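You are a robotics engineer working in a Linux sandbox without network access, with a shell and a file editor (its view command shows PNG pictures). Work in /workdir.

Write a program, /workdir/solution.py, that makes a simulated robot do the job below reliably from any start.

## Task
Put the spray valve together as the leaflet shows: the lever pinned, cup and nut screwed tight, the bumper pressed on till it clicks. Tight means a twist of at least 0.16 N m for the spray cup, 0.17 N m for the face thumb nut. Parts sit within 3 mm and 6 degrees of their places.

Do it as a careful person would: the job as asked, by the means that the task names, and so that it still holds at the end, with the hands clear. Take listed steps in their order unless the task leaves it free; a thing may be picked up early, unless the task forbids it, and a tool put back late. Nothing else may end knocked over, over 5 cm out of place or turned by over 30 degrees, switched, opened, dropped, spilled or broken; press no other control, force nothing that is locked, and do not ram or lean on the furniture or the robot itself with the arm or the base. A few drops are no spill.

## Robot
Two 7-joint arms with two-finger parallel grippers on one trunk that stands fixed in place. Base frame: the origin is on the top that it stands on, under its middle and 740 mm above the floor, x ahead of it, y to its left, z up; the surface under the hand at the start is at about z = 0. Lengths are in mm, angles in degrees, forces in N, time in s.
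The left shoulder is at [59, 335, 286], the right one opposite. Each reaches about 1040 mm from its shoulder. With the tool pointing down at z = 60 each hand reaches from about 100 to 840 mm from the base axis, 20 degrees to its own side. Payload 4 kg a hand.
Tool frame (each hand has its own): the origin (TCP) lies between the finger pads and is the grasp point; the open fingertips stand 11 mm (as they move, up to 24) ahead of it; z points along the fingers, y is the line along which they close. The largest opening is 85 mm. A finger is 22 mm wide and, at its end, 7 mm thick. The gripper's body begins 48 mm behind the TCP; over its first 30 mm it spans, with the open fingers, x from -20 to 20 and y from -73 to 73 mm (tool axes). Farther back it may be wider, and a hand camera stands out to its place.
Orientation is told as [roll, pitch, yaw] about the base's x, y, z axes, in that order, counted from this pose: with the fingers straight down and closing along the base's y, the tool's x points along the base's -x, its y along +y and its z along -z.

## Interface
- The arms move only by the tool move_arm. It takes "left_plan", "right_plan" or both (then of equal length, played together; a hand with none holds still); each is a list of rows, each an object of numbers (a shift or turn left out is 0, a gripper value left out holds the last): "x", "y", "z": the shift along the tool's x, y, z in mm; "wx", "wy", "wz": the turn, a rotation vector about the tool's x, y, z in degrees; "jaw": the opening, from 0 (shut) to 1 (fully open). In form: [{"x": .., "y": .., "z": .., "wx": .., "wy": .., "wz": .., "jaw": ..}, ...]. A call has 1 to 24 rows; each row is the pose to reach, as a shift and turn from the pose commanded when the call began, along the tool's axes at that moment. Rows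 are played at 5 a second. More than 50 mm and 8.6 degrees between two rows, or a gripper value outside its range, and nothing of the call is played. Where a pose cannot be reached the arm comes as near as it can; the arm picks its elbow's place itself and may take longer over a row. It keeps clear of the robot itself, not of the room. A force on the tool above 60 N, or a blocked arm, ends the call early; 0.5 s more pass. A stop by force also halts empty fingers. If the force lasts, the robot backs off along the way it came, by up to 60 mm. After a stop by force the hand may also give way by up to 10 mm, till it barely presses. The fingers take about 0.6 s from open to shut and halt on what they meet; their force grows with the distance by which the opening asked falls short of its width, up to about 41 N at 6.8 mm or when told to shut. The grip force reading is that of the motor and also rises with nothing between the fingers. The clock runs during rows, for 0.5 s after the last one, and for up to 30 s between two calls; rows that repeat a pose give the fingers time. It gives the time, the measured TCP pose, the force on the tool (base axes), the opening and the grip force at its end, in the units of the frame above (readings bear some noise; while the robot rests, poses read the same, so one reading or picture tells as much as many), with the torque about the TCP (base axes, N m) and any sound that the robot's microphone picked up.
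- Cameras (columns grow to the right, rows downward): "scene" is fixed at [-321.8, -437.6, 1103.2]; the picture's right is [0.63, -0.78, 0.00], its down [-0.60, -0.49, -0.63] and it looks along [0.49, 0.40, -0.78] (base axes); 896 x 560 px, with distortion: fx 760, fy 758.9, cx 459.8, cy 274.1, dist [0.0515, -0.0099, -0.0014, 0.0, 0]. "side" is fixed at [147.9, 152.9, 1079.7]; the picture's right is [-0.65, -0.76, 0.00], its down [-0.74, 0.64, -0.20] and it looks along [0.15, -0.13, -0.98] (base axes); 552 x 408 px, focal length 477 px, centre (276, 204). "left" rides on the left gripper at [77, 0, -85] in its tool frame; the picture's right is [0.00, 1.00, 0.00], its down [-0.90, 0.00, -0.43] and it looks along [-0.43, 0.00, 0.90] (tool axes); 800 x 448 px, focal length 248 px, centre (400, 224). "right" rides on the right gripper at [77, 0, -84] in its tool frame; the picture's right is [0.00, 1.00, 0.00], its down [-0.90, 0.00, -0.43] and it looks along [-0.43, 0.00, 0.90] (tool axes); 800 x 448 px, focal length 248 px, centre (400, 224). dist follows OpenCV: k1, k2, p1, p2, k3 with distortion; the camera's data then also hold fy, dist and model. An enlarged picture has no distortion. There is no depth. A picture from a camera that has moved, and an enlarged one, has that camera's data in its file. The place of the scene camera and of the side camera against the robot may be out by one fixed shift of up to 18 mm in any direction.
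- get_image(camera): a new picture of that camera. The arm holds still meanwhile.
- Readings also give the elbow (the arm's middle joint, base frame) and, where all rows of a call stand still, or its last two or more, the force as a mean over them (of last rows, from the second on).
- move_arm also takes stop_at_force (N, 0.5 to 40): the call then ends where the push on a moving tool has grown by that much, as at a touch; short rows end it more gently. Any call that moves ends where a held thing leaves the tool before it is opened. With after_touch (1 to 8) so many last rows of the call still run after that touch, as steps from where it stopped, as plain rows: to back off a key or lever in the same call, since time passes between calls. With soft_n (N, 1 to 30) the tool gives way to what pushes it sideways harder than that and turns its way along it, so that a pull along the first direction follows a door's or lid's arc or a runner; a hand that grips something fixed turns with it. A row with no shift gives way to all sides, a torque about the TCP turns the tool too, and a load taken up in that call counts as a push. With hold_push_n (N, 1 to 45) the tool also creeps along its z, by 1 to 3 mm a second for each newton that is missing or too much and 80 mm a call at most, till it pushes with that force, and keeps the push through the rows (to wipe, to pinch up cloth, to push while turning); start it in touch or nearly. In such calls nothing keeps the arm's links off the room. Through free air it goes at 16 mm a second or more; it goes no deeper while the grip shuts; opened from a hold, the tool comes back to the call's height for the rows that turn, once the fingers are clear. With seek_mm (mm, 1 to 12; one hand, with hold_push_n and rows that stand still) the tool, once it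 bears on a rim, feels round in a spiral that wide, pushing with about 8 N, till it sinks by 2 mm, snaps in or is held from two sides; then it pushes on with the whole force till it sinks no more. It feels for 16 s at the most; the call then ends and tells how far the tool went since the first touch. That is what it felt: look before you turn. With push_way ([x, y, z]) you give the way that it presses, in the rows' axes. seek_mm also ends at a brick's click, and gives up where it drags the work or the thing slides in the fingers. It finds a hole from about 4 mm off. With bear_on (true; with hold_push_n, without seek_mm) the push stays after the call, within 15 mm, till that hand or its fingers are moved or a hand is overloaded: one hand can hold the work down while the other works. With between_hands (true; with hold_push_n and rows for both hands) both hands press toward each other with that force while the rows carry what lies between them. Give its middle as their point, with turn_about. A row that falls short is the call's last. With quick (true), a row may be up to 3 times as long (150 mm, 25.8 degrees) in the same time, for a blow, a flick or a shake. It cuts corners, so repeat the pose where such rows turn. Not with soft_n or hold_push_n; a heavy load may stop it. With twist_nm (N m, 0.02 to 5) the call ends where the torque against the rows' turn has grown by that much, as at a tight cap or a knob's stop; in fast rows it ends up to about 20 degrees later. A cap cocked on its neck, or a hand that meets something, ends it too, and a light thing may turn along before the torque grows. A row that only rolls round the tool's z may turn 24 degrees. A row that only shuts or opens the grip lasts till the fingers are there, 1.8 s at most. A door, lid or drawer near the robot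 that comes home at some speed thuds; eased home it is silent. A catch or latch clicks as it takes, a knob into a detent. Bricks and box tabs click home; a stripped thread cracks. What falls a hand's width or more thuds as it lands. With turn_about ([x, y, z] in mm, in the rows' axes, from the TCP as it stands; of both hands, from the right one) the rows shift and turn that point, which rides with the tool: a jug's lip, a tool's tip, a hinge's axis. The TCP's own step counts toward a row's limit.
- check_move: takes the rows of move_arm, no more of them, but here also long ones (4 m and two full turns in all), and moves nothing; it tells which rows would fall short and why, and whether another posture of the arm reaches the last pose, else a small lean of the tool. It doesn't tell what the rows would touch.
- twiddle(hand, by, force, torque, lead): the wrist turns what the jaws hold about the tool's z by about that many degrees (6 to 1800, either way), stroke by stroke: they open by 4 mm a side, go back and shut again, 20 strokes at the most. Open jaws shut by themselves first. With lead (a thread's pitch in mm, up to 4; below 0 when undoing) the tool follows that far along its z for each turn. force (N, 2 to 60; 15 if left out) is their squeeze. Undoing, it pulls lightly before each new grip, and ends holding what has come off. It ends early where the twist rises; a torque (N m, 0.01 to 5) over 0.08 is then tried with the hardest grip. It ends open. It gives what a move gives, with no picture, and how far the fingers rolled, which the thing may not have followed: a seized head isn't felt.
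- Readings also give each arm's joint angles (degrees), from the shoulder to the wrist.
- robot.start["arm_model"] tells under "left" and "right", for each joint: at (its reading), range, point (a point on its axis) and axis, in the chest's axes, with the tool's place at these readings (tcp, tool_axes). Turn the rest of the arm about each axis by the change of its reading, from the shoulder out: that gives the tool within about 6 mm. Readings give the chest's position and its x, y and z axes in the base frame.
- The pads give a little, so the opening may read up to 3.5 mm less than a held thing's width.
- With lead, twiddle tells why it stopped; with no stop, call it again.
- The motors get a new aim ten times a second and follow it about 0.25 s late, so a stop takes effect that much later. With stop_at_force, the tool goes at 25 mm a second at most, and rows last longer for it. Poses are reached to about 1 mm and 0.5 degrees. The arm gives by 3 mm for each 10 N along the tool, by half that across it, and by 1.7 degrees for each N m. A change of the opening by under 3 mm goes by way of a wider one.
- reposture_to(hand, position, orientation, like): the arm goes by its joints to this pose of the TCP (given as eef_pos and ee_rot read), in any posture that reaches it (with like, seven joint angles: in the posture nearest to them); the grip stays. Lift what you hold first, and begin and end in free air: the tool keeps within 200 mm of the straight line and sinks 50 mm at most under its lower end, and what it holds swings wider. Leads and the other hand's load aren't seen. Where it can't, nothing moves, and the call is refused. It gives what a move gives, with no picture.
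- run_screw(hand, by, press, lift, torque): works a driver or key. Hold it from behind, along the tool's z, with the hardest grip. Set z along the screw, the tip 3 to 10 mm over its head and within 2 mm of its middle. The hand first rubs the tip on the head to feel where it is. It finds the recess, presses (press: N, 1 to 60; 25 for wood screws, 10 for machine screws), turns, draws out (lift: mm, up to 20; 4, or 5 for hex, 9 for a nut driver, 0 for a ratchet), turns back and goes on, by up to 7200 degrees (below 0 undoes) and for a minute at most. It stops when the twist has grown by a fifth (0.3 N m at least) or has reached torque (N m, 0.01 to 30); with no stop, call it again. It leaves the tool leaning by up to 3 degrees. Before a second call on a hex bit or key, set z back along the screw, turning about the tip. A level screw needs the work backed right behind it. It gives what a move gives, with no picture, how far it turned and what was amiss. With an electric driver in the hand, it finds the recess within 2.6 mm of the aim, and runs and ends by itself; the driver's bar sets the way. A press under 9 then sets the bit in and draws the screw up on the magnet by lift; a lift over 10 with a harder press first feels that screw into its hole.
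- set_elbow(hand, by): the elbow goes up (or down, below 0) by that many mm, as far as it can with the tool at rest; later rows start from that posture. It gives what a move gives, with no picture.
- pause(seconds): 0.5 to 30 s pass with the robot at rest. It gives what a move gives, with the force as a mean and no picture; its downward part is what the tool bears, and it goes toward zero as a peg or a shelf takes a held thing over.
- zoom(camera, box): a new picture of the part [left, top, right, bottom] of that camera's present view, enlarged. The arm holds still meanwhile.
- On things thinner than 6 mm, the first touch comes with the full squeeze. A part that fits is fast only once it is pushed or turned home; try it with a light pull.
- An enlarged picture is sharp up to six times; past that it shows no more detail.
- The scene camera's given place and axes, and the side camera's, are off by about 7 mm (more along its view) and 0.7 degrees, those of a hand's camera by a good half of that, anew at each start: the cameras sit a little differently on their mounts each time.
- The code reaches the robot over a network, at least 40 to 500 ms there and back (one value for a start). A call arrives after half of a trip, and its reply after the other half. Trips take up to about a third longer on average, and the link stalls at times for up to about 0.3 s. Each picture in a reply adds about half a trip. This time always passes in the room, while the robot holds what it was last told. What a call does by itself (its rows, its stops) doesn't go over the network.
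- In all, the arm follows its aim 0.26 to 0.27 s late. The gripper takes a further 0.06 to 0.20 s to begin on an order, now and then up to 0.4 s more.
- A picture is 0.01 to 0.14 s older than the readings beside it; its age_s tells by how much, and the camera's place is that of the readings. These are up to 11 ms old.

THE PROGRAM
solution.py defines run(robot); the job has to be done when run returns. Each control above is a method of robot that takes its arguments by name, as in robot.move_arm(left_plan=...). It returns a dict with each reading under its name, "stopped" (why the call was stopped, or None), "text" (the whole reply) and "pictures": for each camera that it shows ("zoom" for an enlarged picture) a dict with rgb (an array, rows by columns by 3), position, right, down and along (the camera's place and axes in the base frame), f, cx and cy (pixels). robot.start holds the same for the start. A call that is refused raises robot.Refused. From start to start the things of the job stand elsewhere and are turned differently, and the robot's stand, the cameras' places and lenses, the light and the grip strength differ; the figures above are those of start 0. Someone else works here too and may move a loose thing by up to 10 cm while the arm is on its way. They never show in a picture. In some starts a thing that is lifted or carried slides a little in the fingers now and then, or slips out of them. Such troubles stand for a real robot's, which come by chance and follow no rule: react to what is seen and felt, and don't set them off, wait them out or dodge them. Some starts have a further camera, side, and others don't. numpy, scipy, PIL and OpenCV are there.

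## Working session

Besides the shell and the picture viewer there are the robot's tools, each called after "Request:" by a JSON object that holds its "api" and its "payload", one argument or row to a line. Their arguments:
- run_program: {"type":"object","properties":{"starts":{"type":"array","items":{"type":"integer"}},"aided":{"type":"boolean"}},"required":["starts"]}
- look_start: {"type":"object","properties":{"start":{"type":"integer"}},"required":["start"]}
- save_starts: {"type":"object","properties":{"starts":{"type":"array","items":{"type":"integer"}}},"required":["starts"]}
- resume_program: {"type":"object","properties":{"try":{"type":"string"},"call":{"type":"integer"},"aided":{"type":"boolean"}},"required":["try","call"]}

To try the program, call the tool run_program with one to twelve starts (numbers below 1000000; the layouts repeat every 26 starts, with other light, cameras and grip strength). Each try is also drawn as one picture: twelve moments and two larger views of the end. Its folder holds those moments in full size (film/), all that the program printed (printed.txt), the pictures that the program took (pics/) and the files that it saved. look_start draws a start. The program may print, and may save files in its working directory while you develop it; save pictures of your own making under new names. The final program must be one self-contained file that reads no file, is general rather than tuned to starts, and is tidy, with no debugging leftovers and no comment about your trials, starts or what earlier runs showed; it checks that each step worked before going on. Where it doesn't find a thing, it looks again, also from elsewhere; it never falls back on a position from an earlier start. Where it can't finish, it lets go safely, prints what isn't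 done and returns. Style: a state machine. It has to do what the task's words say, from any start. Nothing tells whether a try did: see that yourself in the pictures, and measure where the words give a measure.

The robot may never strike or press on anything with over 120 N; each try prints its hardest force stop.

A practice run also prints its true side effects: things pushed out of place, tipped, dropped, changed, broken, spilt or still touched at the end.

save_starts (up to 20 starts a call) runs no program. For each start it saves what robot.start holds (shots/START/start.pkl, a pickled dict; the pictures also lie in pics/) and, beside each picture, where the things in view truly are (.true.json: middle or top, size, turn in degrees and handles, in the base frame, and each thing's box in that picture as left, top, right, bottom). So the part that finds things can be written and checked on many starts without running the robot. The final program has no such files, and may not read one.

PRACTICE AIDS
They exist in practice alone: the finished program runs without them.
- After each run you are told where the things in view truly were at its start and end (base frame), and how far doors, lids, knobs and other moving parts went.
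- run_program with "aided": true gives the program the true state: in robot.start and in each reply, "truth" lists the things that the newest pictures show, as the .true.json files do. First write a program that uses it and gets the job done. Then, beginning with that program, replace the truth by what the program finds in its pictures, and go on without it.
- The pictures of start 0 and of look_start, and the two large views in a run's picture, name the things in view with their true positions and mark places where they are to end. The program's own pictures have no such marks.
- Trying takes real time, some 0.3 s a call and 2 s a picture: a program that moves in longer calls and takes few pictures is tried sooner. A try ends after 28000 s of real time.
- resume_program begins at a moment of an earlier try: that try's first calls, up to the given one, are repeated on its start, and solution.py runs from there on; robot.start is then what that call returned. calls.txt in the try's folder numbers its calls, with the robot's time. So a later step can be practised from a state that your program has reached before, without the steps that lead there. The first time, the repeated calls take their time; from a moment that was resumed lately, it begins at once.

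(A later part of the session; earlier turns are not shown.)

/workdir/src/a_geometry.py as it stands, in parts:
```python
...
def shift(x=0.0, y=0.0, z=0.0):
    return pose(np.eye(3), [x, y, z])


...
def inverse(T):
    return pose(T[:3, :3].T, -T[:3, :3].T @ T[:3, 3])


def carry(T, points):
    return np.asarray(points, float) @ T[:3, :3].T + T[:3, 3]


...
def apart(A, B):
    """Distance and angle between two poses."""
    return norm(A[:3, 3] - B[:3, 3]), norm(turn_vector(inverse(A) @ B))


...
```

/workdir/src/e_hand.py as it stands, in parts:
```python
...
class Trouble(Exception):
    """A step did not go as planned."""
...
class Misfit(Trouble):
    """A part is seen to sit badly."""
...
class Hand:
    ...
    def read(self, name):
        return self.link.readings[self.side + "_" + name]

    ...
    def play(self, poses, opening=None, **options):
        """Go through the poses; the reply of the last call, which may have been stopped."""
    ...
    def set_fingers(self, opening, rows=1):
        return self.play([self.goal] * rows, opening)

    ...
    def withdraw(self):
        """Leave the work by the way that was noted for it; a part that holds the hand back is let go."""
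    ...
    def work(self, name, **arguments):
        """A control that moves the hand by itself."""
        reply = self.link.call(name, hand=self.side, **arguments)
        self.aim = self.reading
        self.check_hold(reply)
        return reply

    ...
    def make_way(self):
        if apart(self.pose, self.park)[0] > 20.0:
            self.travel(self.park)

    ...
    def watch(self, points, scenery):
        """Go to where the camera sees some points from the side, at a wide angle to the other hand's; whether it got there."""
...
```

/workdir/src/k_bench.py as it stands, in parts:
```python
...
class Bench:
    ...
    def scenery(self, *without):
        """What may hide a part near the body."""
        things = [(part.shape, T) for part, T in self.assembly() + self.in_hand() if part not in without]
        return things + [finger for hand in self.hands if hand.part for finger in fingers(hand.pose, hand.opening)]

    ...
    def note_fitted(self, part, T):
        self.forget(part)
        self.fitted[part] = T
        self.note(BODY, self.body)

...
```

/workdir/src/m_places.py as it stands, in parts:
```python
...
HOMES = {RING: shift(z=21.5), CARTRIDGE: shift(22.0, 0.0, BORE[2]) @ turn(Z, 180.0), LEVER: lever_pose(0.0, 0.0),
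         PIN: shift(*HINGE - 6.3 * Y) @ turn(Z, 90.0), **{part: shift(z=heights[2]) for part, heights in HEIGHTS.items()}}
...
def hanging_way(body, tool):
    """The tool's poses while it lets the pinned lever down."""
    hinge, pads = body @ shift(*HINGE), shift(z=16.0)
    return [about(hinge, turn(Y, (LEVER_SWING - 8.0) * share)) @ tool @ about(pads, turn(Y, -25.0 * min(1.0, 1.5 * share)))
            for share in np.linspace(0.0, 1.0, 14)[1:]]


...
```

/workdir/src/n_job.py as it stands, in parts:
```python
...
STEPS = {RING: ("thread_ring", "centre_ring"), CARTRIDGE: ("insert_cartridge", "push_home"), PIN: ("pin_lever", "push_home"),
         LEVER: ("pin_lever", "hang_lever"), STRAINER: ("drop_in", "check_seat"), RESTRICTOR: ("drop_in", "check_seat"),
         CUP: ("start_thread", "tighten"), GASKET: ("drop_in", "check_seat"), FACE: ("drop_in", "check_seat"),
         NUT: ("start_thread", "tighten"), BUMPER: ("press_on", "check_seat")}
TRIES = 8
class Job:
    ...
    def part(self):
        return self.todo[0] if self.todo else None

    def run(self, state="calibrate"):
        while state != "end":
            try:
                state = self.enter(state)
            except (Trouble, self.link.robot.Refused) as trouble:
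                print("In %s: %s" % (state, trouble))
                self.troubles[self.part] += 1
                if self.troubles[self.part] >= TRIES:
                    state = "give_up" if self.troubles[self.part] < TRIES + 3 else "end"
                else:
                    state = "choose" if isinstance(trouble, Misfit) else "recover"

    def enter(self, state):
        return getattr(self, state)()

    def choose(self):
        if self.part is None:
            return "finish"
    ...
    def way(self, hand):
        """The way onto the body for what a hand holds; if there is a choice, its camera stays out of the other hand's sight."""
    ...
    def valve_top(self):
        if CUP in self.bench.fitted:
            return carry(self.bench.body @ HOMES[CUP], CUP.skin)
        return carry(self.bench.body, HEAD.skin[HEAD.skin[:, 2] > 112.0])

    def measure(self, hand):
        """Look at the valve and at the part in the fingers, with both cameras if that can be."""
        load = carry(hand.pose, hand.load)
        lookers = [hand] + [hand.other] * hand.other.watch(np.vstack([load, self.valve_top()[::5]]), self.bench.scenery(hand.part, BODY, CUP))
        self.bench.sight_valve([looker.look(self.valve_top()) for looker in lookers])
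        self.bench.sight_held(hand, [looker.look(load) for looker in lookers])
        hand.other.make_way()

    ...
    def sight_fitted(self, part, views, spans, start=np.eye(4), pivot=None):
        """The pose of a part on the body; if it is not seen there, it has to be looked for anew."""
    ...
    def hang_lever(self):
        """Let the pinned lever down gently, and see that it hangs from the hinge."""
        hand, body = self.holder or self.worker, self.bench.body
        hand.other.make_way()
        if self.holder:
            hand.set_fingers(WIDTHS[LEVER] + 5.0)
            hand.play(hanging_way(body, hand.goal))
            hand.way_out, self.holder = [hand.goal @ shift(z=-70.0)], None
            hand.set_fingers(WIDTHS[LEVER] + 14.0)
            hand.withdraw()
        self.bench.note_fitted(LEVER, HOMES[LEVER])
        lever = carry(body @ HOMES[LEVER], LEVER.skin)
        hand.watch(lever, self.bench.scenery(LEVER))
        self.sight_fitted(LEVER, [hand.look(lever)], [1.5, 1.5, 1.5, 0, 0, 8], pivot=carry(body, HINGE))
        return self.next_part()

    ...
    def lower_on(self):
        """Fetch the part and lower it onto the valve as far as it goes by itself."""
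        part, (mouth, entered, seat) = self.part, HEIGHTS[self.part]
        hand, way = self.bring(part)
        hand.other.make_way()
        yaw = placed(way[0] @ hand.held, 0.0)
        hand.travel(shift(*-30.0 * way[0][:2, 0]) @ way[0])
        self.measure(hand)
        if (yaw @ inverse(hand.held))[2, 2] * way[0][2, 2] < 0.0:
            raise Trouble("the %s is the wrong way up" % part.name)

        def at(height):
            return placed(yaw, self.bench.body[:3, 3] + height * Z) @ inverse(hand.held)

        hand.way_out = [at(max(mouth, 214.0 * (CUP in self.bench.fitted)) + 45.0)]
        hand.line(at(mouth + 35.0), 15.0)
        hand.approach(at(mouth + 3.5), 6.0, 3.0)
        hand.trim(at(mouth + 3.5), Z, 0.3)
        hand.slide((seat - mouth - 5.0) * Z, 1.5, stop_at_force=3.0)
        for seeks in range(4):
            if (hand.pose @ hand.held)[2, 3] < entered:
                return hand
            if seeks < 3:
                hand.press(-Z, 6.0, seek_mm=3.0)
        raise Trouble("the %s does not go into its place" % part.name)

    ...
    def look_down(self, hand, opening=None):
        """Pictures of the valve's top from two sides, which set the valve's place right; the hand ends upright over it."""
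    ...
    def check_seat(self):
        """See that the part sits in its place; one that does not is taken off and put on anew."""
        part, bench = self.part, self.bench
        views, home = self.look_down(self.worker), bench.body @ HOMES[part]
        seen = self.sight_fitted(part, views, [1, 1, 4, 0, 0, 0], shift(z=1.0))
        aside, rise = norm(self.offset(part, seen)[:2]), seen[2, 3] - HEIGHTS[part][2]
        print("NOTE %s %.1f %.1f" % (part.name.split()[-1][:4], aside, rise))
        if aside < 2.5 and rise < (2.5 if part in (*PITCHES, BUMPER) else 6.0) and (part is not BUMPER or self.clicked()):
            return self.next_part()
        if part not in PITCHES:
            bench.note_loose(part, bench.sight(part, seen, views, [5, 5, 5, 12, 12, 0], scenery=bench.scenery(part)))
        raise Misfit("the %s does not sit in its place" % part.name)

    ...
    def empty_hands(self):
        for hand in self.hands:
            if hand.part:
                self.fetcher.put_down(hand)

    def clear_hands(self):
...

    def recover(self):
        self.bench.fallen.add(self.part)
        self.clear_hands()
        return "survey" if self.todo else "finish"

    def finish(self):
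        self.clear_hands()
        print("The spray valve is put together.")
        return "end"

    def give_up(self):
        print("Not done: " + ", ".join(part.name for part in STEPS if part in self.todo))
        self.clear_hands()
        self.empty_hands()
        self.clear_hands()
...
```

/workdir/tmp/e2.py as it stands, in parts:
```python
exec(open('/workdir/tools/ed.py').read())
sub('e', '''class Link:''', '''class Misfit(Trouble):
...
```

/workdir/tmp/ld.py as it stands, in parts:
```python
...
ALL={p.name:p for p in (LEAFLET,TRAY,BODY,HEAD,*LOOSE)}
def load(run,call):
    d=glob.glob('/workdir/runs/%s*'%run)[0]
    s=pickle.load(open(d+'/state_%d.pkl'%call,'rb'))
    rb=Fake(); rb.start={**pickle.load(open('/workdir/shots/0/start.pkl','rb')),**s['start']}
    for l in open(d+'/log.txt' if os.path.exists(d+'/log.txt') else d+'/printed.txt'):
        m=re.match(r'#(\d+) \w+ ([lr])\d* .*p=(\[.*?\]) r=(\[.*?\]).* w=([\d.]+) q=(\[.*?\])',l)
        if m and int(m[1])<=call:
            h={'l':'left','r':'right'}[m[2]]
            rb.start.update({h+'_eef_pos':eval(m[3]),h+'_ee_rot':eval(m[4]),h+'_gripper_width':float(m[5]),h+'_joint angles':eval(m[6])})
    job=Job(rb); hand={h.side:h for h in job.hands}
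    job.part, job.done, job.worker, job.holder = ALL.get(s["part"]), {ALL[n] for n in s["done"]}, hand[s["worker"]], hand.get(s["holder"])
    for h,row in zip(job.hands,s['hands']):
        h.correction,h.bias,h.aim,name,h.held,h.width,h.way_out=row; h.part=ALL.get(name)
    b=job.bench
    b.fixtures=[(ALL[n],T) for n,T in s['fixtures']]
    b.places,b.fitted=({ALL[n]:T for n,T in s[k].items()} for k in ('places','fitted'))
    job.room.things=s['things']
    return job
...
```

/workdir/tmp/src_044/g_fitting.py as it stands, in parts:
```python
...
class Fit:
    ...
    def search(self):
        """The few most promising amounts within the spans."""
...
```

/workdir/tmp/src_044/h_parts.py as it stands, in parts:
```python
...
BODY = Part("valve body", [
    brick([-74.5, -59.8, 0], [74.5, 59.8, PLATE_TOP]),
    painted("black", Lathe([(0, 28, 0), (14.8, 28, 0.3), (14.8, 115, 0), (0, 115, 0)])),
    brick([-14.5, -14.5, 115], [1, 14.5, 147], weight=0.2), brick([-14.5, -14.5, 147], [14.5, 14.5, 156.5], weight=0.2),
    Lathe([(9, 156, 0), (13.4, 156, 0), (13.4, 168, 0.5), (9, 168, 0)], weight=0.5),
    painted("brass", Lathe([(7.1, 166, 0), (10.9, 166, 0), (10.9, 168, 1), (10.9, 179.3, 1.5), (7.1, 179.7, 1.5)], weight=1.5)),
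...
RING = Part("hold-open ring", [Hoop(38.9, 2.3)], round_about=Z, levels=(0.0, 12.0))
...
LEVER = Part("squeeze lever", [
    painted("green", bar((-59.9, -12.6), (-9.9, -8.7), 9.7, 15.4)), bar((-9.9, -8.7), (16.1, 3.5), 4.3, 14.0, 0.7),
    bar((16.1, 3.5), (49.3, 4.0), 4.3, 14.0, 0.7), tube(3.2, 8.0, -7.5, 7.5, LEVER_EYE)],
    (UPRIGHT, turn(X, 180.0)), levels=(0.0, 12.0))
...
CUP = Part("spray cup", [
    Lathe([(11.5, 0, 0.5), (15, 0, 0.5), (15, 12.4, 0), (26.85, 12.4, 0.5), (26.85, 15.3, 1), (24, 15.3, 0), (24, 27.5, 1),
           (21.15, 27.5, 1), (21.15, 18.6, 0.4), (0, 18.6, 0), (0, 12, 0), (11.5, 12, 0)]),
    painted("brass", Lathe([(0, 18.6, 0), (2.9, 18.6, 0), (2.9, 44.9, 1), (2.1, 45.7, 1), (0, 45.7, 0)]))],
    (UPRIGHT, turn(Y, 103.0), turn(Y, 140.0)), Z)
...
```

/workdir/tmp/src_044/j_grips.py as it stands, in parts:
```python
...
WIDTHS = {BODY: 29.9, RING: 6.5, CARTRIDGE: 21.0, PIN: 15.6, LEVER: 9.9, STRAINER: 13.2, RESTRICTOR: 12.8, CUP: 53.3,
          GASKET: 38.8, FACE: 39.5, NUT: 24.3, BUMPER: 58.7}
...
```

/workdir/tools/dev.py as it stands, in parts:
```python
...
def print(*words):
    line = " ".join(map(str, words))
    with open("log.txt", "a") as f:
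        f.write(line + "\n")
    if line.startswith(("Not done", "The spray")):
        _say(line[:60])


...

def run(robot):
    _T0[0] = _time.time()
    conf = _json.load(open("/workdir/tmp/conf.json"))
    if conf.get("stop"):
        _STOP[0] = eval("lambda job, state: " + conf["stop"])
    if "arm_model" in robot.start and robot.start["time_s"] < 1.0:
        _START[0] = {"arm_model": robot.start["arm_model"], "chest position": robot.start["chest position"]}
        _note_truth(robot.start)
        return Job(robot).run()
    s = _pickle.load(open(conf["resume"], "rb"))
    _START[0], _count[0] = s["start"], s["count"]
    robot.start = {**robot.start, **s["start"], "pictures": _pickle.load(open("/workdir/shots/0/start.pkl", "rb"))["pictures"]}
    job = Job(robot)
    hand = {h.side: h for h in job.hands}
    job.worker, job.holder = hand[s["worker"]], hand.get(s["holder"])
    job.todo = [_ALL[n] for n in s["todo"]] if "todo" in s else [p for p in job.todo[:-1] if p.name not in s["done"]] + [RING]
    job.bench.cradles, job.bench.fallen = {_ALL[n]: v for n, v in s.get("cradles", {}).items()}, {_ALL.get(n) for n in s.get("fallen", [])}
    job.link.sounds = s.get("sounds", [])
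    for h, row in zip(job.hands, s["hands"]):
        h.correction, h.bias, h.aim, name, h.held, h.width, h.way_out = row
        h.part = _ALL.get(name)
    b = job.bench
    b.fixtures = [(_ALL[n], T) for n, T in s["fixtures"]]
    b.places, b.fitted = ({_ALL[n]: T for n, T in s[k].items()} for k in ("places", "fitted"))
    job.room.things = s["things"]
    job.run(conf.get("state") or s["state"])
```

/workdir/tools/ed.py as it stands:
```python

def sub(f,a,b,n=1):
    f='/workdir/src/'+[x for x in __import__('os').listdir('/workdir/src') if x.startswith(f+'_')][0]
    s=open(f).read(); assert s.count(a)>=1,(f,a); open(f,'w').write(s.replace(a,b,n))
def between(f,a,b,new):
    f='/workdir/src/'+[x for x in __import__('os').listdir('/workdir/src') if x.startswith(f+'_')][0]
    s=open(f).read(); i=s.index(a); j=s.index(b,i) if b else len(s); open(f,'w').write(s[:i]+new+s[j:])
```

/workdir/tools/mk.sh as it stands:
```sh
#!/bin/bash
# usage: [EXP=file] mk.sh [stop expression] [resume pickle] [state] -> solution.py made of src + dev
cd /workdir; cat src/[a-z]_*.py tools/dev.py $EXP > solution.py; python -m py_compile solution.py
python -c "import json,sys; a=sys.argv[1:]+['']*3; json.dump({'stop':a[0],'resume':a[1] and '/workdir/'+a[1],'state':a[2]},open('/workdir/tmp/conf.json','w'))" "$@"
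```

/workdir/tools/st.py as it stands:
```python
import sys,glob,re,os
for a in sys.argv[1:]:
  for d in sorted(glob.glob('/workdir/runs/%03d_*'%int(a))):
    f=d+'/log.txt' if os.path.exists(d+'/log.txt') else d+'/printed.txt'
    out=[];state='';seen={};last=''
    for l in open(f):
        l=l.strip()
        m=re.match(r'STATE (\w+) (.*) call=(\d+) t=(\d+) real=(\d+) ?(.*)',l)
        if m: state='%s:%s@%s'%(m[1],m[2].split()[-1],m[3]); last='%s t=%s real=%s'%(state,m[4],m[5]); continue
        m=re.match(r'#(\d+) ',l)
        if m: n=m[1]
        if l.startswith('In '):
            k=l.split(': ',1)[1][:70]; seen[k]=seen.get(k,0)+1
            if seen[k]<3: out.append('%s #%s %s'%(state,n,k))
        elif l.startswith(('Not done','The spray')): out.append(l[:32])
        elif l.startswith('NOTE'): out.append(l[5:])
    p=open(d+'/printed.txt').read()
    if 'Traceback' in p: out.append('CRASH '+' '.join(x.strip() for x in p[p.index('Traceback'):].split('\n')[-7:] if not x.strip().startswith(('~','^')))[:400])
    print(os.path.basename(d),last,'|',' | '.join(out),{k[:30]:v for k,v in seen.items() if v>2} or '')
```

```bash
cd /workdir; cat > tmp/e3.py <<'EOF'
exec(open('/workdir/tools/ed.py').read())
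sub('n', '''        if (yaw @ inverse(hand.held))[2, 2] * way[0][2, 2] < 0.0:
            raise Trouble("the %s is the wrong way up" % part.name)
''', '''        if apart(yaw @ inverse(hand.held), way[0])[1] > 25.0:
            raise Misfit("the %s lies in the fingers at another angle" % part.name)
''')
sub('n', '''hand.other.watch(np.vstack([load, self.valve_top()[::5]]), self.bench.scenery(hand.part, BODY, CUP))''', '''hand.other.watch(load, self.bench.scenery(hand.part))''')
between('n', '    def run(self, state="calibrate"):', '    def enter(self', '''    def run(self, state="calibrate"):
        while state != "end":
            try:
                state = self.enter(state)
            except (Trouble, self.link.robot.Refused) as trouble:
                print("In %s: %s" % (state, trouble))
                self.troubles[self.part] += 1
                if self.troubles[self.part] >= TRIES + 3:
                    state = "end"
                elif self.troubles[self.part] >= TRIES or state == "finish":
                    state = "finish"
                else:
                    state = "choose" if isinstance(trouble, Misfit) else "recover"
        undone = ", ".join(part.name for part in STEPS if part in self.todo)
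        print("Not done: " + undone if undone else "The spray valve is put together.")

''')
between('n', '    def recover(self):', 'def run(robot)', '''    def recover(self):
        self.bench.fallen.add(self.part)
        self.clear_hands()
        return "survey"

    def finish(self):
        """Set down what the hands may still hold, and take them clear of the work."""
        self.clear_hands()
        self.empty_hands()
        self.clear_hands()
        return "end"


''')
between('n', '''        hand, body = self.holder or self.worker, self.bench.body''', '        self.sight_fitted(LEVER', '''        hand, body = self.holder or self.worker, self.bench.body
        lever = carry(body @ HOMES[LEVER], LEVER.skin)
        hand.other.make_way()
        if self.holder:
            hand.set_fingers(WIDTHS[LEVER] + 5.0)
            hand.play(hanging_way(body, hand.goal))
            hand.way_out, self.holder = [hand.goal @ shift(z=-70.0)], None
            hand.set_fingers(WIDTHS[LEVER] + 14.0)
            hand.withdraw()
        else:
            hand.watch(lever, self.bench.scenery(LEVER))
        self.bench.note_fitted(LEVER, HOMES[LEVER])
''')
s = open('/workdir/tmp/ld.py').read()
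s = s.replace('''    job.part, job.done, job.worker, job.holder = ALL.get(s["part"]), {ALL[n] for n in s["done"]}, hand[s["worker"]], hand.get(s["holder"])
''', '''    job.worker, job.holder = hand[s["worker"]], hand.get(s["holder"])
    job.todo = [ALL[n] for n in s["todo"]] if "todo" in s else [p for p in job.todo[:-1] if p.name not in s["done"]] + [RING]
    job.bench.cradles, job.bench.fallen = {ALL[n]: v for n, v in s.get("cradles", {}).items()}, {ALL.get(n) for n in s.get("fallen", [])}
''')
open('/workdir/tmp/ld.py', 'w').write(s)
EOF
python tmp/e3.py && tools/mk.sh; cat tools/L.py; which pyflakes flake8 pylint; cat > tools/lint.py <<'EOF'
import ast,sys,builtins,glob,re
src=''.join(open(f).read() for f in sorted(glob.glob('/workdir/src/[a-z]_*.py')))
t=ast.parse(src)
names={n.id for n in ast.walk(t) if isinstance(n,ast.Name) and isinstance(n.ctx,ast.Load)}
stored={n.id for n in ast.walk(t) if isinstance(n,ast.Name) and not isinstance(n.ctx,ast.Load)}|{n.arg for n in ast.walk(t) if isinstance(n,ast.arg)}
defs={n.name for n in ast.walk(t) if isinstance(n,(ast.FunctionDef,ast.ClassDef))}
imps={(a.asname or a.name) for n in ast.walk(t) if isinstance(n,(ast.Import,ast.ImportFrom)) for a in n.names}
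exc={n.name for n in ast.walk(t) if isinstance(n,ast.ExceptHandler)}
print('undefined',names-stored-defs-imps-exc-set(dir(builtins)))
attrs={n.attr for n in ast.walk(t) if isinstance(n,ast.Attribute) and isinstance(n.ctx,ast.Load)}
aset={n.attr for n in ast.walk(t) if isinstance(n,ast.Attribute) and not isinstance(n.ctx,ast.Load)}
strs={n.value for n in ast.walk(t) if isinstance(n,ast.Constant) and isinstance(n.value,str)}
print('unused defs',[d for d in defs if d not in names|attrs|strs and not d.startswith('__')])
print('unused names',[n.id for s in t.body if isinstance(s,ast.Assign) for x in s.targets for n in ast.walk(x) if isinstance(n,ast.Name) and n.id not in names], 'unused attrs', aset-attrs, 'unused imports', imps-names)
own={n.attr for n in ast.walk(t) if isinstance(n,ast.Attribute) and re.search(r'(self|hand|bench|fetcher|room|holder|setter|other|part|link)$',ast.unparse(n.value))}
print('unknown attrs',own-aset-defs-stored)
for f in ast.walk(t):
    if isinstance(f,ast.FunctionDef):
        st={n.id for n in ast.walk(f) if isinstance(n,ast.Name) and isinstance(n.ctx,ast.Store)}|{a.arg for a in f.args.args}
        ld={n.id for n in ast.walk(f) if isinstance(n,ast.Name) and isinstance(n.ctx,ast.Load)}
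        if st-ld-{'_','self'}: print('unused local',f.name,st-ld-{'_','self'})
print('long lines',[i+1 for i,l in enumerate(src.split('\n')) if len(l)>140])
EOF
python tools/lint.py
```

```text
import glob,pickle,json,sys,os
sys.path.insert(0,'/workdir/tools')
exec(''.join(open(f).read() for f in sorted(glob.glob('/workdir/src/[a-z]_*.py')))+open('/workdir/tools/dev_old.py').read())
from montage import montage
_d=pickle.load(open('/workdir/shots/0/start.pkl','rb'))
LK={h:Linkage(_d['arm_model'][h],np.array(_d['chest position']),h) for h in('left','right')}
def he(v): return placed(turn(np.array(v[3:])),v[:3])
def loadview(f,corr=np.eye(4)):
    d=json.load(open(f[:-4]+'.json')); d['rgb']=cv2.imread(f)[...,::-1]; v=View(d,corr); v.tool=v.given@inverse(MOUNT); v.file=f; return v
def dots(v,pts,col=(0,0,255),img=None,r=10):
    im=v.rgb[...,::-1].copy() if img is None else img
    for p in v.project(pts).reshape(-1,2):
        if np.all(np.abs(p)<5000): cv2.circle(im,tuple((p*16).round().astype(int).tolist()),r,col,-1,cv2.LINE_AA,4)
    return im
def overlay(shape,T,v,scenery=(),col=(0,0,255),img=None,spacing=None,r=14):
    p=contour(shape,T,v,spacing or 7/scale_at(v,T[:3,3]),[*scenery,*fingers_in(v)])[0]
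    return dots(v,carry(T,p),col,img,r)
def sheet(ims,cols=2,w=900,out='/workdir/tmp/m.png'):
    ims=[cv2.resize(i,(w,int(w*0.56)),interpolation=cv2.INTER_AREA) for i in ims]
    while len(ims)%cols: ims.append(np.zeros_like(ims[0]))
    cv2.imwrite(out,np.vstack([np.hstack(ims[i:i+cols]) for i in range(0,len(ims),cols)]))
def V(run,n,side,opening=None,kind='zoom'):
    v=loadview(glob.glob('/workdir/runs/%03d_*/pics/%03d_%s.png'%(run,n,kind))[0],he(HE0[side])); v.opening=opening; return v
def tune(make,p0,jobs,names=None,steps=(0.6,0.4,0.25,0.2,0.15),prior=1.0):
    """jobs: list of (views, pose function of p, scenery); make(p)->shape. Least squares on all of p."""
    p=np.array(p0,float)
    E={id(v):Edges(v.rgb,1.2) for vs,_,_ in jobs for v in vs}
    for slack in steps:
        A,Ob,Me,W=[],[],[],[]
        shapes=[make(p+0.02*e) for e in np.eye(len(p))]; sh=make(p)
        for vs,pf,sc in jobs:
            T=pf(p)
            for v in vs:
                s=scale_at(v,T[:3,3]); 
                pts,d,w,idx=contour(sh,T,v,4/s,[*sc,*fingers_in(v)])
                if len(pts)<3: continue
                px,n=normals_of(v,carry(T,pts),d@T[:3,:3].T); s=np.median([scale_at(v,q) for q in carry(T,pts)[::5]])
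                J=[]
                for k,sk in enumerate(shapes):
                    Tk=pf(p+0.02*np.eye(len(p))[k]); rows=[]
                    for piece in sk:
                        for st,_ in piece.edges(carry(piece.inverse@inverse(Tk),v.eye),0.15):
                            rows.append(np.hstack([carry(piece.pose,st[:,:3]),st[:,3:]@piece.pose[:3,:3].T]))
                    q=np.zeros_like(pts)
                    for e in np.unique(idx):
                        m=idx==e; R=rows[min(e,len(rows)-1)]
                        j=((pts[m][:,None]-R[:,:3])**2).sum(2).argmin(1); a=R[j,:3]; t=R[j,3:]
                        q[m]=a+t*((pts[m]-a)*t).sum(1,keepdims=True)
                    J.append(q if k<0 else ((v.project(carry(Tk,q))-px)*n).sum(1)/0.02/s)
                o,me=E[id(v)].across(px,n,30)
                A.append(np.array(J).T); Ob.append(o/s); Me.append(me); W.append(w)
        A,Ob,Me,W=map(np.concatenate,(A,Ob,Me,W)); st=np.zeros(len(p)); ea=np.arange(len(A))
        for _ in range(8):
            pl=Me*np.exp(-0.5*((Ob-(A@st)[:,None])/slack)**2); b=pl.argmax(1); w=pl[ea,b]*W
            st=np.linalg.solve(A.T@(A*w[:,None])+prior*np.eye(len(p)),A.T@(w*Ob[ea,b])-prior*(p-p0))
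        p+=st
    print('support %.2f'%(w.sum()/W.sum()),' '.join('%s=%.2f'%(n,x) for n,x in zip(names or range(len(p)),p)))
    return p
class Fake:
    class Refused(Exception): pass
def fake(n=0):
    rb=Fake(); rb.start=pickle.load(open('/workdir/shots/%d/start.pkl'%n,'rb'))
    link,L,R=_plain_setup(rb); TRUTH.clear()
    for f in glob.glob('/workdir/shots/%d/pics/*.true.json'%n): _note_truth({'truth':json.load(open(f))['things']})
    furnish(L.room); return link,L,R
def logged(run,n):
    d='/workdir/runs/%03d_start%d'%(run,n); J=json.load(open(d+'/log.json'))
    fs=[f for f in sorted(glob.glob(d+'/pics/*.png'),key=lambda f:int(os.path.basename(f).split('_')[0])) if not os.path.basename(f).startswith('000')]
    out=[]
    for f,e in zip(fs,J['log']):
        v=loadview(f); v.tag,v.side,v.opening=e[:3]; v.extra=e[3:]; out.append(v)
    return out,J['truth']
CORR36=pickle.load(open('/workdir/tmp/corr36.pkl','rb'))
def survey36(n):
    vs,tr=logged(36,n); out=[]
    for side in('left','right'):
        for v in vs:
            if v.side==side: v.pose=v.given@CORR36[(n,side)]
        out.append(mosaic([v for v in vs if v.tag=='wide' and v.side==side][0],[v for v in vs if v.tag=='tile' and v.side==side]))
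    return out,tr
PARTS={'leaflet':LEAFLET,'trayL':TRAY,'trayR':TRAY,'body':BODY,'ring':RING,'cartridge':CARTRIDGE,'pin':PIN,'lever':LEVER,'strainer':STRAINER,'restrictor':RESTRICTOR,'cup':CUP,'gasket':GASKET,'face':FACE,'nut':NUT,'bumper':BUMPER}
def true_pose(k,t):
    c=t['centre']; T=shift(*c[:2])@turn(Z,t['yaw']+(0 if k=='body' else 90))
    if k=='leaflet': return T@shift(-96.5)
    return raised(T,c[2] if k in('pin','cartridge','lever','ring') else t['foot_top_z'][0])
undefined set()
unused defs []
unused names [] unused attrs {'spread', 'shares'} unused imports set()
unknown attrs set()
unused local edges {'eye'}
unused local edges {'eye'}
unused local check_seat {'home'}
long lines [2033, 2061]which: no pyflakes in (/usr/local/sbin:/usr/local/bin:/usr/sbin:/usr/bin:/sbin:/bin)
which: no flake8 in (/usr/local/sbin:/usr/local/bin:/usr/sbin:/usr/bin:/sbin:/bin)
which: no pylint in (/usr/local/sbin:/usr/local/bin:/usr/sbin:/usr/bin:/sbin:/bin)
```

```bash
cd /workdir; python - <<'EOF'
exec(open('/workdir/tools/ed.py').read())
sub('n','''        views, home = self.look_down(self.worker), bench.body @ HOMES[part]
''','''        views = self.look_down(self.worker)
''')
EOF
tools/mk.sh
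```

```text
(no output)
```

Request:
{"api": "run_program", "payload": {
  "starts": [0,3,6,9],
  "aided": true
}}

```text
start 0: the program ran to its end; ended at 1328 s after 481 calls; force stops 0; side effects: none; picture: runs/045_start0/film.png
truly, at the start (base frame, mm): spray valve body middle [421.0, 144.0, 90.0], turned 163.0 degrees; hold-open ring middle [414.0, 519.0, 15.0], turned -91.0 degrees; valve cartridge middle [291.0, 403.0, 19.0], turned -1.0 degrees; squeeze lever middle [358.0, -79.0, 20.0], turned -90.0 degrees; pivot pin middle [299.0, 510.0, 18.0], turned -91.0 degrees; mesh strainer middle [502.0, 287.0, 7.0], turned 71.0 degrees; flow restrictor middle [541.0, 225.0, 5.0], turned 80.0 degrees; face gasket middle [380.0, -190.0, 15.0], turned -90.0 degrees; spray face middle [261.0, 35.0, 6.0], turned -53.0 degrees; spray cup middle [274.0, -230.0, 27.0], turned -7.0 degrees; face thumb nut middle [490.0, -33.0, 12.0], turned -107.0 degrees; rubber bumper middle [510.0, 381.0, 15.0], turned -46.0 degrees; spray valve leaflet middle [672.0, 149.0, 133.0], turned -90.0 degrees; grey parts tray middle [390.0, -135.0, 7.0], turned -90.0 degrees; grey parts tray middle [383.0, 459.0, 9.0], turned -91.0 degrees
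truly, at the end (base frame, mm): spray valve body middle [357.0, 159.0, 90.0], turned 0.0 degrees; hold-open ring middle [358.0, 158.0, 22.0], turned -124.0 degrees; valve cartridge middle [379.0, 159.0, 130.0], turned 179.0 degrees; squeeze lever middle [404.0, 159.0, 104.0], turned 0.0 degrees; pivot pin middle [395.0, 152.0, 158.0], turned 0.0 degrees; mesh strainer middle [358.0, 159.0, 163.0], turned -15.0 degrees; flow restrictor middle [357.0, 159.0, 175.0], turned 76.0 degrees; face gasket middle [357.0, 159.0, 190.0], turned -90.0 degrees; spray face middle [357.0, 159.0, 198.0], turned -7.0 degrees; spray cup middle [357.0, 159.0, 191.0], turned -87.0 degrees; face thumb nut middle [357.0, 159.0, 212.0], turned 1.0 degrees; rubber bumper middle [357.0, 159.0, 195.0], turned -16.0 degrees; grey parts tray middle [383.0, 459.0, 9.0], turned -91.0 degrees
The spray valve is put together.

start 3: the program ran to its end; ended at 1416 s after 516 calls; force stops 0; side effects: none; picture: runs/045_start3/film.png
truly, at the start (base frame, mm): spray valve body middle [396.0, 88.0, 90.0], turned -174.0 degrees; hold-open ring middle [406.0, 488.0, 15.0], turned -97.0 degrees; valve cartridge middle [272.0, 387.0, 19.0], turned -7.0 degrees; squeeze lever middle [358.0, -129.0, 20.0], turned -90.0 degrees; pivot pin middle [292.0, 492.0, 18.0], turned -97.0 degrees; mesh strainer middle [287.0, 139.0, 7.0], turned -94.0 degrees; flow restrictor middle [260.0, 215.0, 5.0], turned 118.0 degrees; face gasket middle [380.0, -240.0, 15.0], turned -90.0 degrees; spray face middle [256.0, -173.0, 10.0], turned 8.0 degrees; spray cup middle [473.0, -186.0, 27.0], turned 116.0 degrees; face thumb nut middle [492.0, -26.0, 8.0], turned -120.0 degrees; rubber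 bumper middle [397.0, 248.0, 11.0], turned -166.0 degrees; grey parts tray middle [390.0, -185.0, 7.0], turned -90.0 degrees; spray valve leaflet middle [672.0, 120.0, 133.0], turned -90.0 degrees; grey parts tray middle [369.0, 432.0, 9.0], turned -97.0 degrees
truly, at the end (base frame, mm): spray valve body middle [399.0, 97.0, 90.0], turned -10.0 degrees; hold-open ring middle [400.0, 98.0, 22.0], turned -75.0 degrees; valve cartridge middle [421.0, 94.0, 130.0], turned 159.0 degrees; squeeze lever middle [445.0, 89.0, 104.0], turned -10.0 degrees; pivot pin middle [436.0, 84.0, 158.0], turned -10.0 degrees; mesh strainer middle [399.0, 97.0, 163.0], turned -141.0 degrees; flow restrictor middle [399.0, 97.0, 175.0], turned 120.0 degrees; face gasket middle [399.0, 97.0, 190.0], turned -175.0 degrees; spray face middle [399.0, 98.0, 198.0], turned -15.0 degrees; spray cup middle [399.0, 97.0, 191.0], turned -174.0 degrees; face thumb nut middle [399.0, 97.0, 212.0], turned 19.0 degrees; rubber bumper middle [399.0, 97.0, 195.0], turned 124.0 degrees; grey parts tray middle [369.0, 433.0, 9.0], turned -97.0 degrees
The spray valve is put together.

start 6: the program ran to its end; ended at 2128 s after 728 calls; force stops 0; side effects: none; picture: runs/045_start6/film.png
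truly, at the start (base frame, mm): spray valve body middle [249.0, 106.0, 90.0], turned -146.0 degrees; hold-open ring middle [358.0, 453.0, 15.0], turned -91.0 degrees; valve cartridge middle [235.0, 337.0, 19.0], turned -1.0 degrees; squeeze lever middle [286.0, -172.0, 20.0], turned -77.0 degrees; pivot pin middle [244.0, 445.0, 18.0], turned -91.0 degrees; mesh strainer middle [531.0, 400.0, 7.0], turned 152.0 degrees; flow restrictor middle [174.0, 292.0, 9.0], turned -109.0 degrees; face gasket middle [333.0, -274.0, 15.0], turned -77.0 degrees; spray face middle [451.0, 14.0, 6.0], turned 62.0 degrees; spray cup middle [195.0, -270.0, 27.0], turned -128.0 degrees; face thumb nut middle [261.0, -45.0, 8.0], turned 6.0 degrees; rubber bumper middle [418.0, 183.0, 11.0], turned -43.0 degrees; spray valve leaflet middle [625.0, 110.0, 133.0], turned -90.0 degrees; grey parts tray middle [330.0, -218.0, 7.0], turned -77.0 degrees; grey parts tray middle [327.0, 393.0, 9.0], turned -91.0 degrees
truly, at the end (base frame, mm): spray valve body middle [281.0, 79.0, 90.0], turned -1.0 degrees; hold-open ring middle [280.0, 77.0, 22.0], turned 53.0 degrees; valve cartridge middle [304.0, 79.0, 130.0], turned 176.0 degrees; squeeze lever middle [328.0, 78.0, 104.0], turned -1.0 degrees; pivot pin middle [320.0, 72.0, 158.0], turned -1.0 degrees; mesh strainer middle [281.0, 78.0, 163.0], turned 153.0 degrees; flow restrictor middle [281.0, 79.0, 175.0], turned -134.0 degrees; face gasket middle [281.0, 79.0, 190.0], turned -165.0 degrees; spray face middle [281.0, 78.0, 198.0], turned 66.0 degrees; spray cup middle [281.0, 79.0, 191.0], turned 160.0 degrees; face thumb nut middle [281.0, 79.0, 212.0], turned -96.0 degrees; rubber bumper middle [281.0, 79.0, 195.0], turned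 -124.0 degrees; grey parts tray middle [327.0, 393.0, 9.0], turned -91.0 degrees
The spray valve is put together.

start 9: the program ran to its end; ended at 2001 s after 791 calls; force stops 0; side effects: none; picture: runs/045_start9/film.png
truly, at the start (base frame, mm): spray valve body middle [282.0, 35.0, 90.0], turned -48.0 degrees; hold-open ring middle [420.0, 365.0, 15.0], turned -90.0 degrees; valve cartridge middle [299.0, 248.0, 19.0], turned 0.0 degrees; squeeze lever middle [358.0, -229.0, 20.0], turned -90.0 degrees; pivot pin middle [306.0, 355.0, 18.0], turned -90.0 degrees; mesh strainer middle [503.0, 27.0, 7.0], turned -126.0 degrees; flow restrictor middle [408.0, 446.0, 5.0], turned 67.0 degrees; face gasket middle [380.0, -340.0, 15.0], turned -90.0 degrees; spray face middle [469.0, -44.0, 6.0], turned -84.0 degrees; spray cup middle [478.0, -345.0, 27.0], turned 101.0 degrees; face thumb nut middle [464.0, 83.0, 8.0], turned 167.0 degrees; rubber bumper middle [524.0, 386.0, 15.0], turned -133.0 degrees; grey parts tray middle [390.0, -285.0, 7.0], turned -90.0 degrees; spray valve leaflet middle [675.0, 10.0, 133.0], turned -90.0 degrees; grey parts tray middle [390.0, 305.0, 9.0], turned -90.0 degrees
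truly, at the end (base frame, mm): spray valve body middle [302.0, 60.0, 90.0], turned 0.0 degrees; hold-open ring middle [302.0, 60.0, 22.0], turned -57.0 degrees; valve cartridge middle [324.0, 60.0, 130.0], turned 104.0 degrees; squeeze lever middle [348.0, 60.0, 104.0], turned 0.0 degrees; pivot pin middle [340.0, 54.0, 158.0], turned 0.0 degrees; mesh strainer middle [301.0, 61.0, 163.0], turned 139.0 degrees; flow restrictor middle [408.0, 446.0, 5.0], turned 67.0 degrees; face gasket middle [380.0, -340.0, 15.0], turned -90.0 degrees; spray face middle [469.0, -44.0, 6.0], turned -84.0 degrees; spray cup middle [478.0, -345.0, 27.0], turned 101.0 degrees; face thumb nut middle [464.0, 83.0, 8.0], turned 167.0 degrees; rubber bumper middle [524.0, 386.0, 15.0], turned -133.0 degrees; red tape gun middle [298.0, 710.0, 29.0], turned 0.0 degrees; grey parts tray middle [390.0, 305.0, 9.0], turned -90.0 degrees; grey parts tray middle [390.0, -285.0, 7.0], turned -90.0 degrees
Not done: hold-open ring, mesh strainer, flow restrictor, sp
```

```bash
cd /workdir; python tools/st.py 45; grep -h "heard" runs/045_*/log.txt | sed 's/.*heard/heard/' | sort | uniq -c
```

```text
045_start0 finish:None@477 t=1309 real=1653 | centre_ring:ring@91 #97 no grip suits the hold-open ring as it lies | stra 1.0 -1.2 | rest 0.5 -1.1 | cup 0.0 -0.8 | gask 0.7 0.6 | face 0.9 0.4 | nut 0.2 -0.3 | bump 0.3 -0.6 | The spray valve is put together. 
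045_start3 finish:None@513 t=1401 real=1721 | centre_ring:ring@75 #80 no grip suits the hold-open ring as it lies | stra 0.8 -1.2 | rest 0.9 -1.3 | cup 0.0 -0.1 | gask 0.2 -0.0 | face 1.0 0.2 | nut 0.1 -0.4 | bump 0.6 -0.7 | The spray valve is put together. 
045_start6 finish:None@725 t=2110 real=2457 | centre_ring:ring@74 #78 no grip suits the hold-open ring as it lies | stra 0.6 0.2 | rest 0.5 -0.3 | start_thread:cup@268 #279 the spray cup is not seen where it should be | start_thread:cup@295 #306 the fingers did not get hold of the spray cup | cup 0.0 -0.5 | gask 0.8 -0.4 | face 0.3 -0.1 | nut 0.0 -0.5 | bump 0.1 -0.4 | centre_ring:ring@509 #514 no grip suits the hold-open ring as it lies | The spray valve is put together. {'no grip suits the hold-open ri': 4}
045_start9 finish:strainer@788 t=1989 real=2270 | centre_ring:ring@62 #67 no grip suits the hold-open ring as it lies | check_seat:strainer@283 #287 the mesh strainer is not seen where it should be | drop_in:strainer@352 #359 the mesh strainer is not seen where it should be | Not done: hold-open ring, mesh s {'the mesh strainer is not seen ': 8}
      3 heard: snap
```

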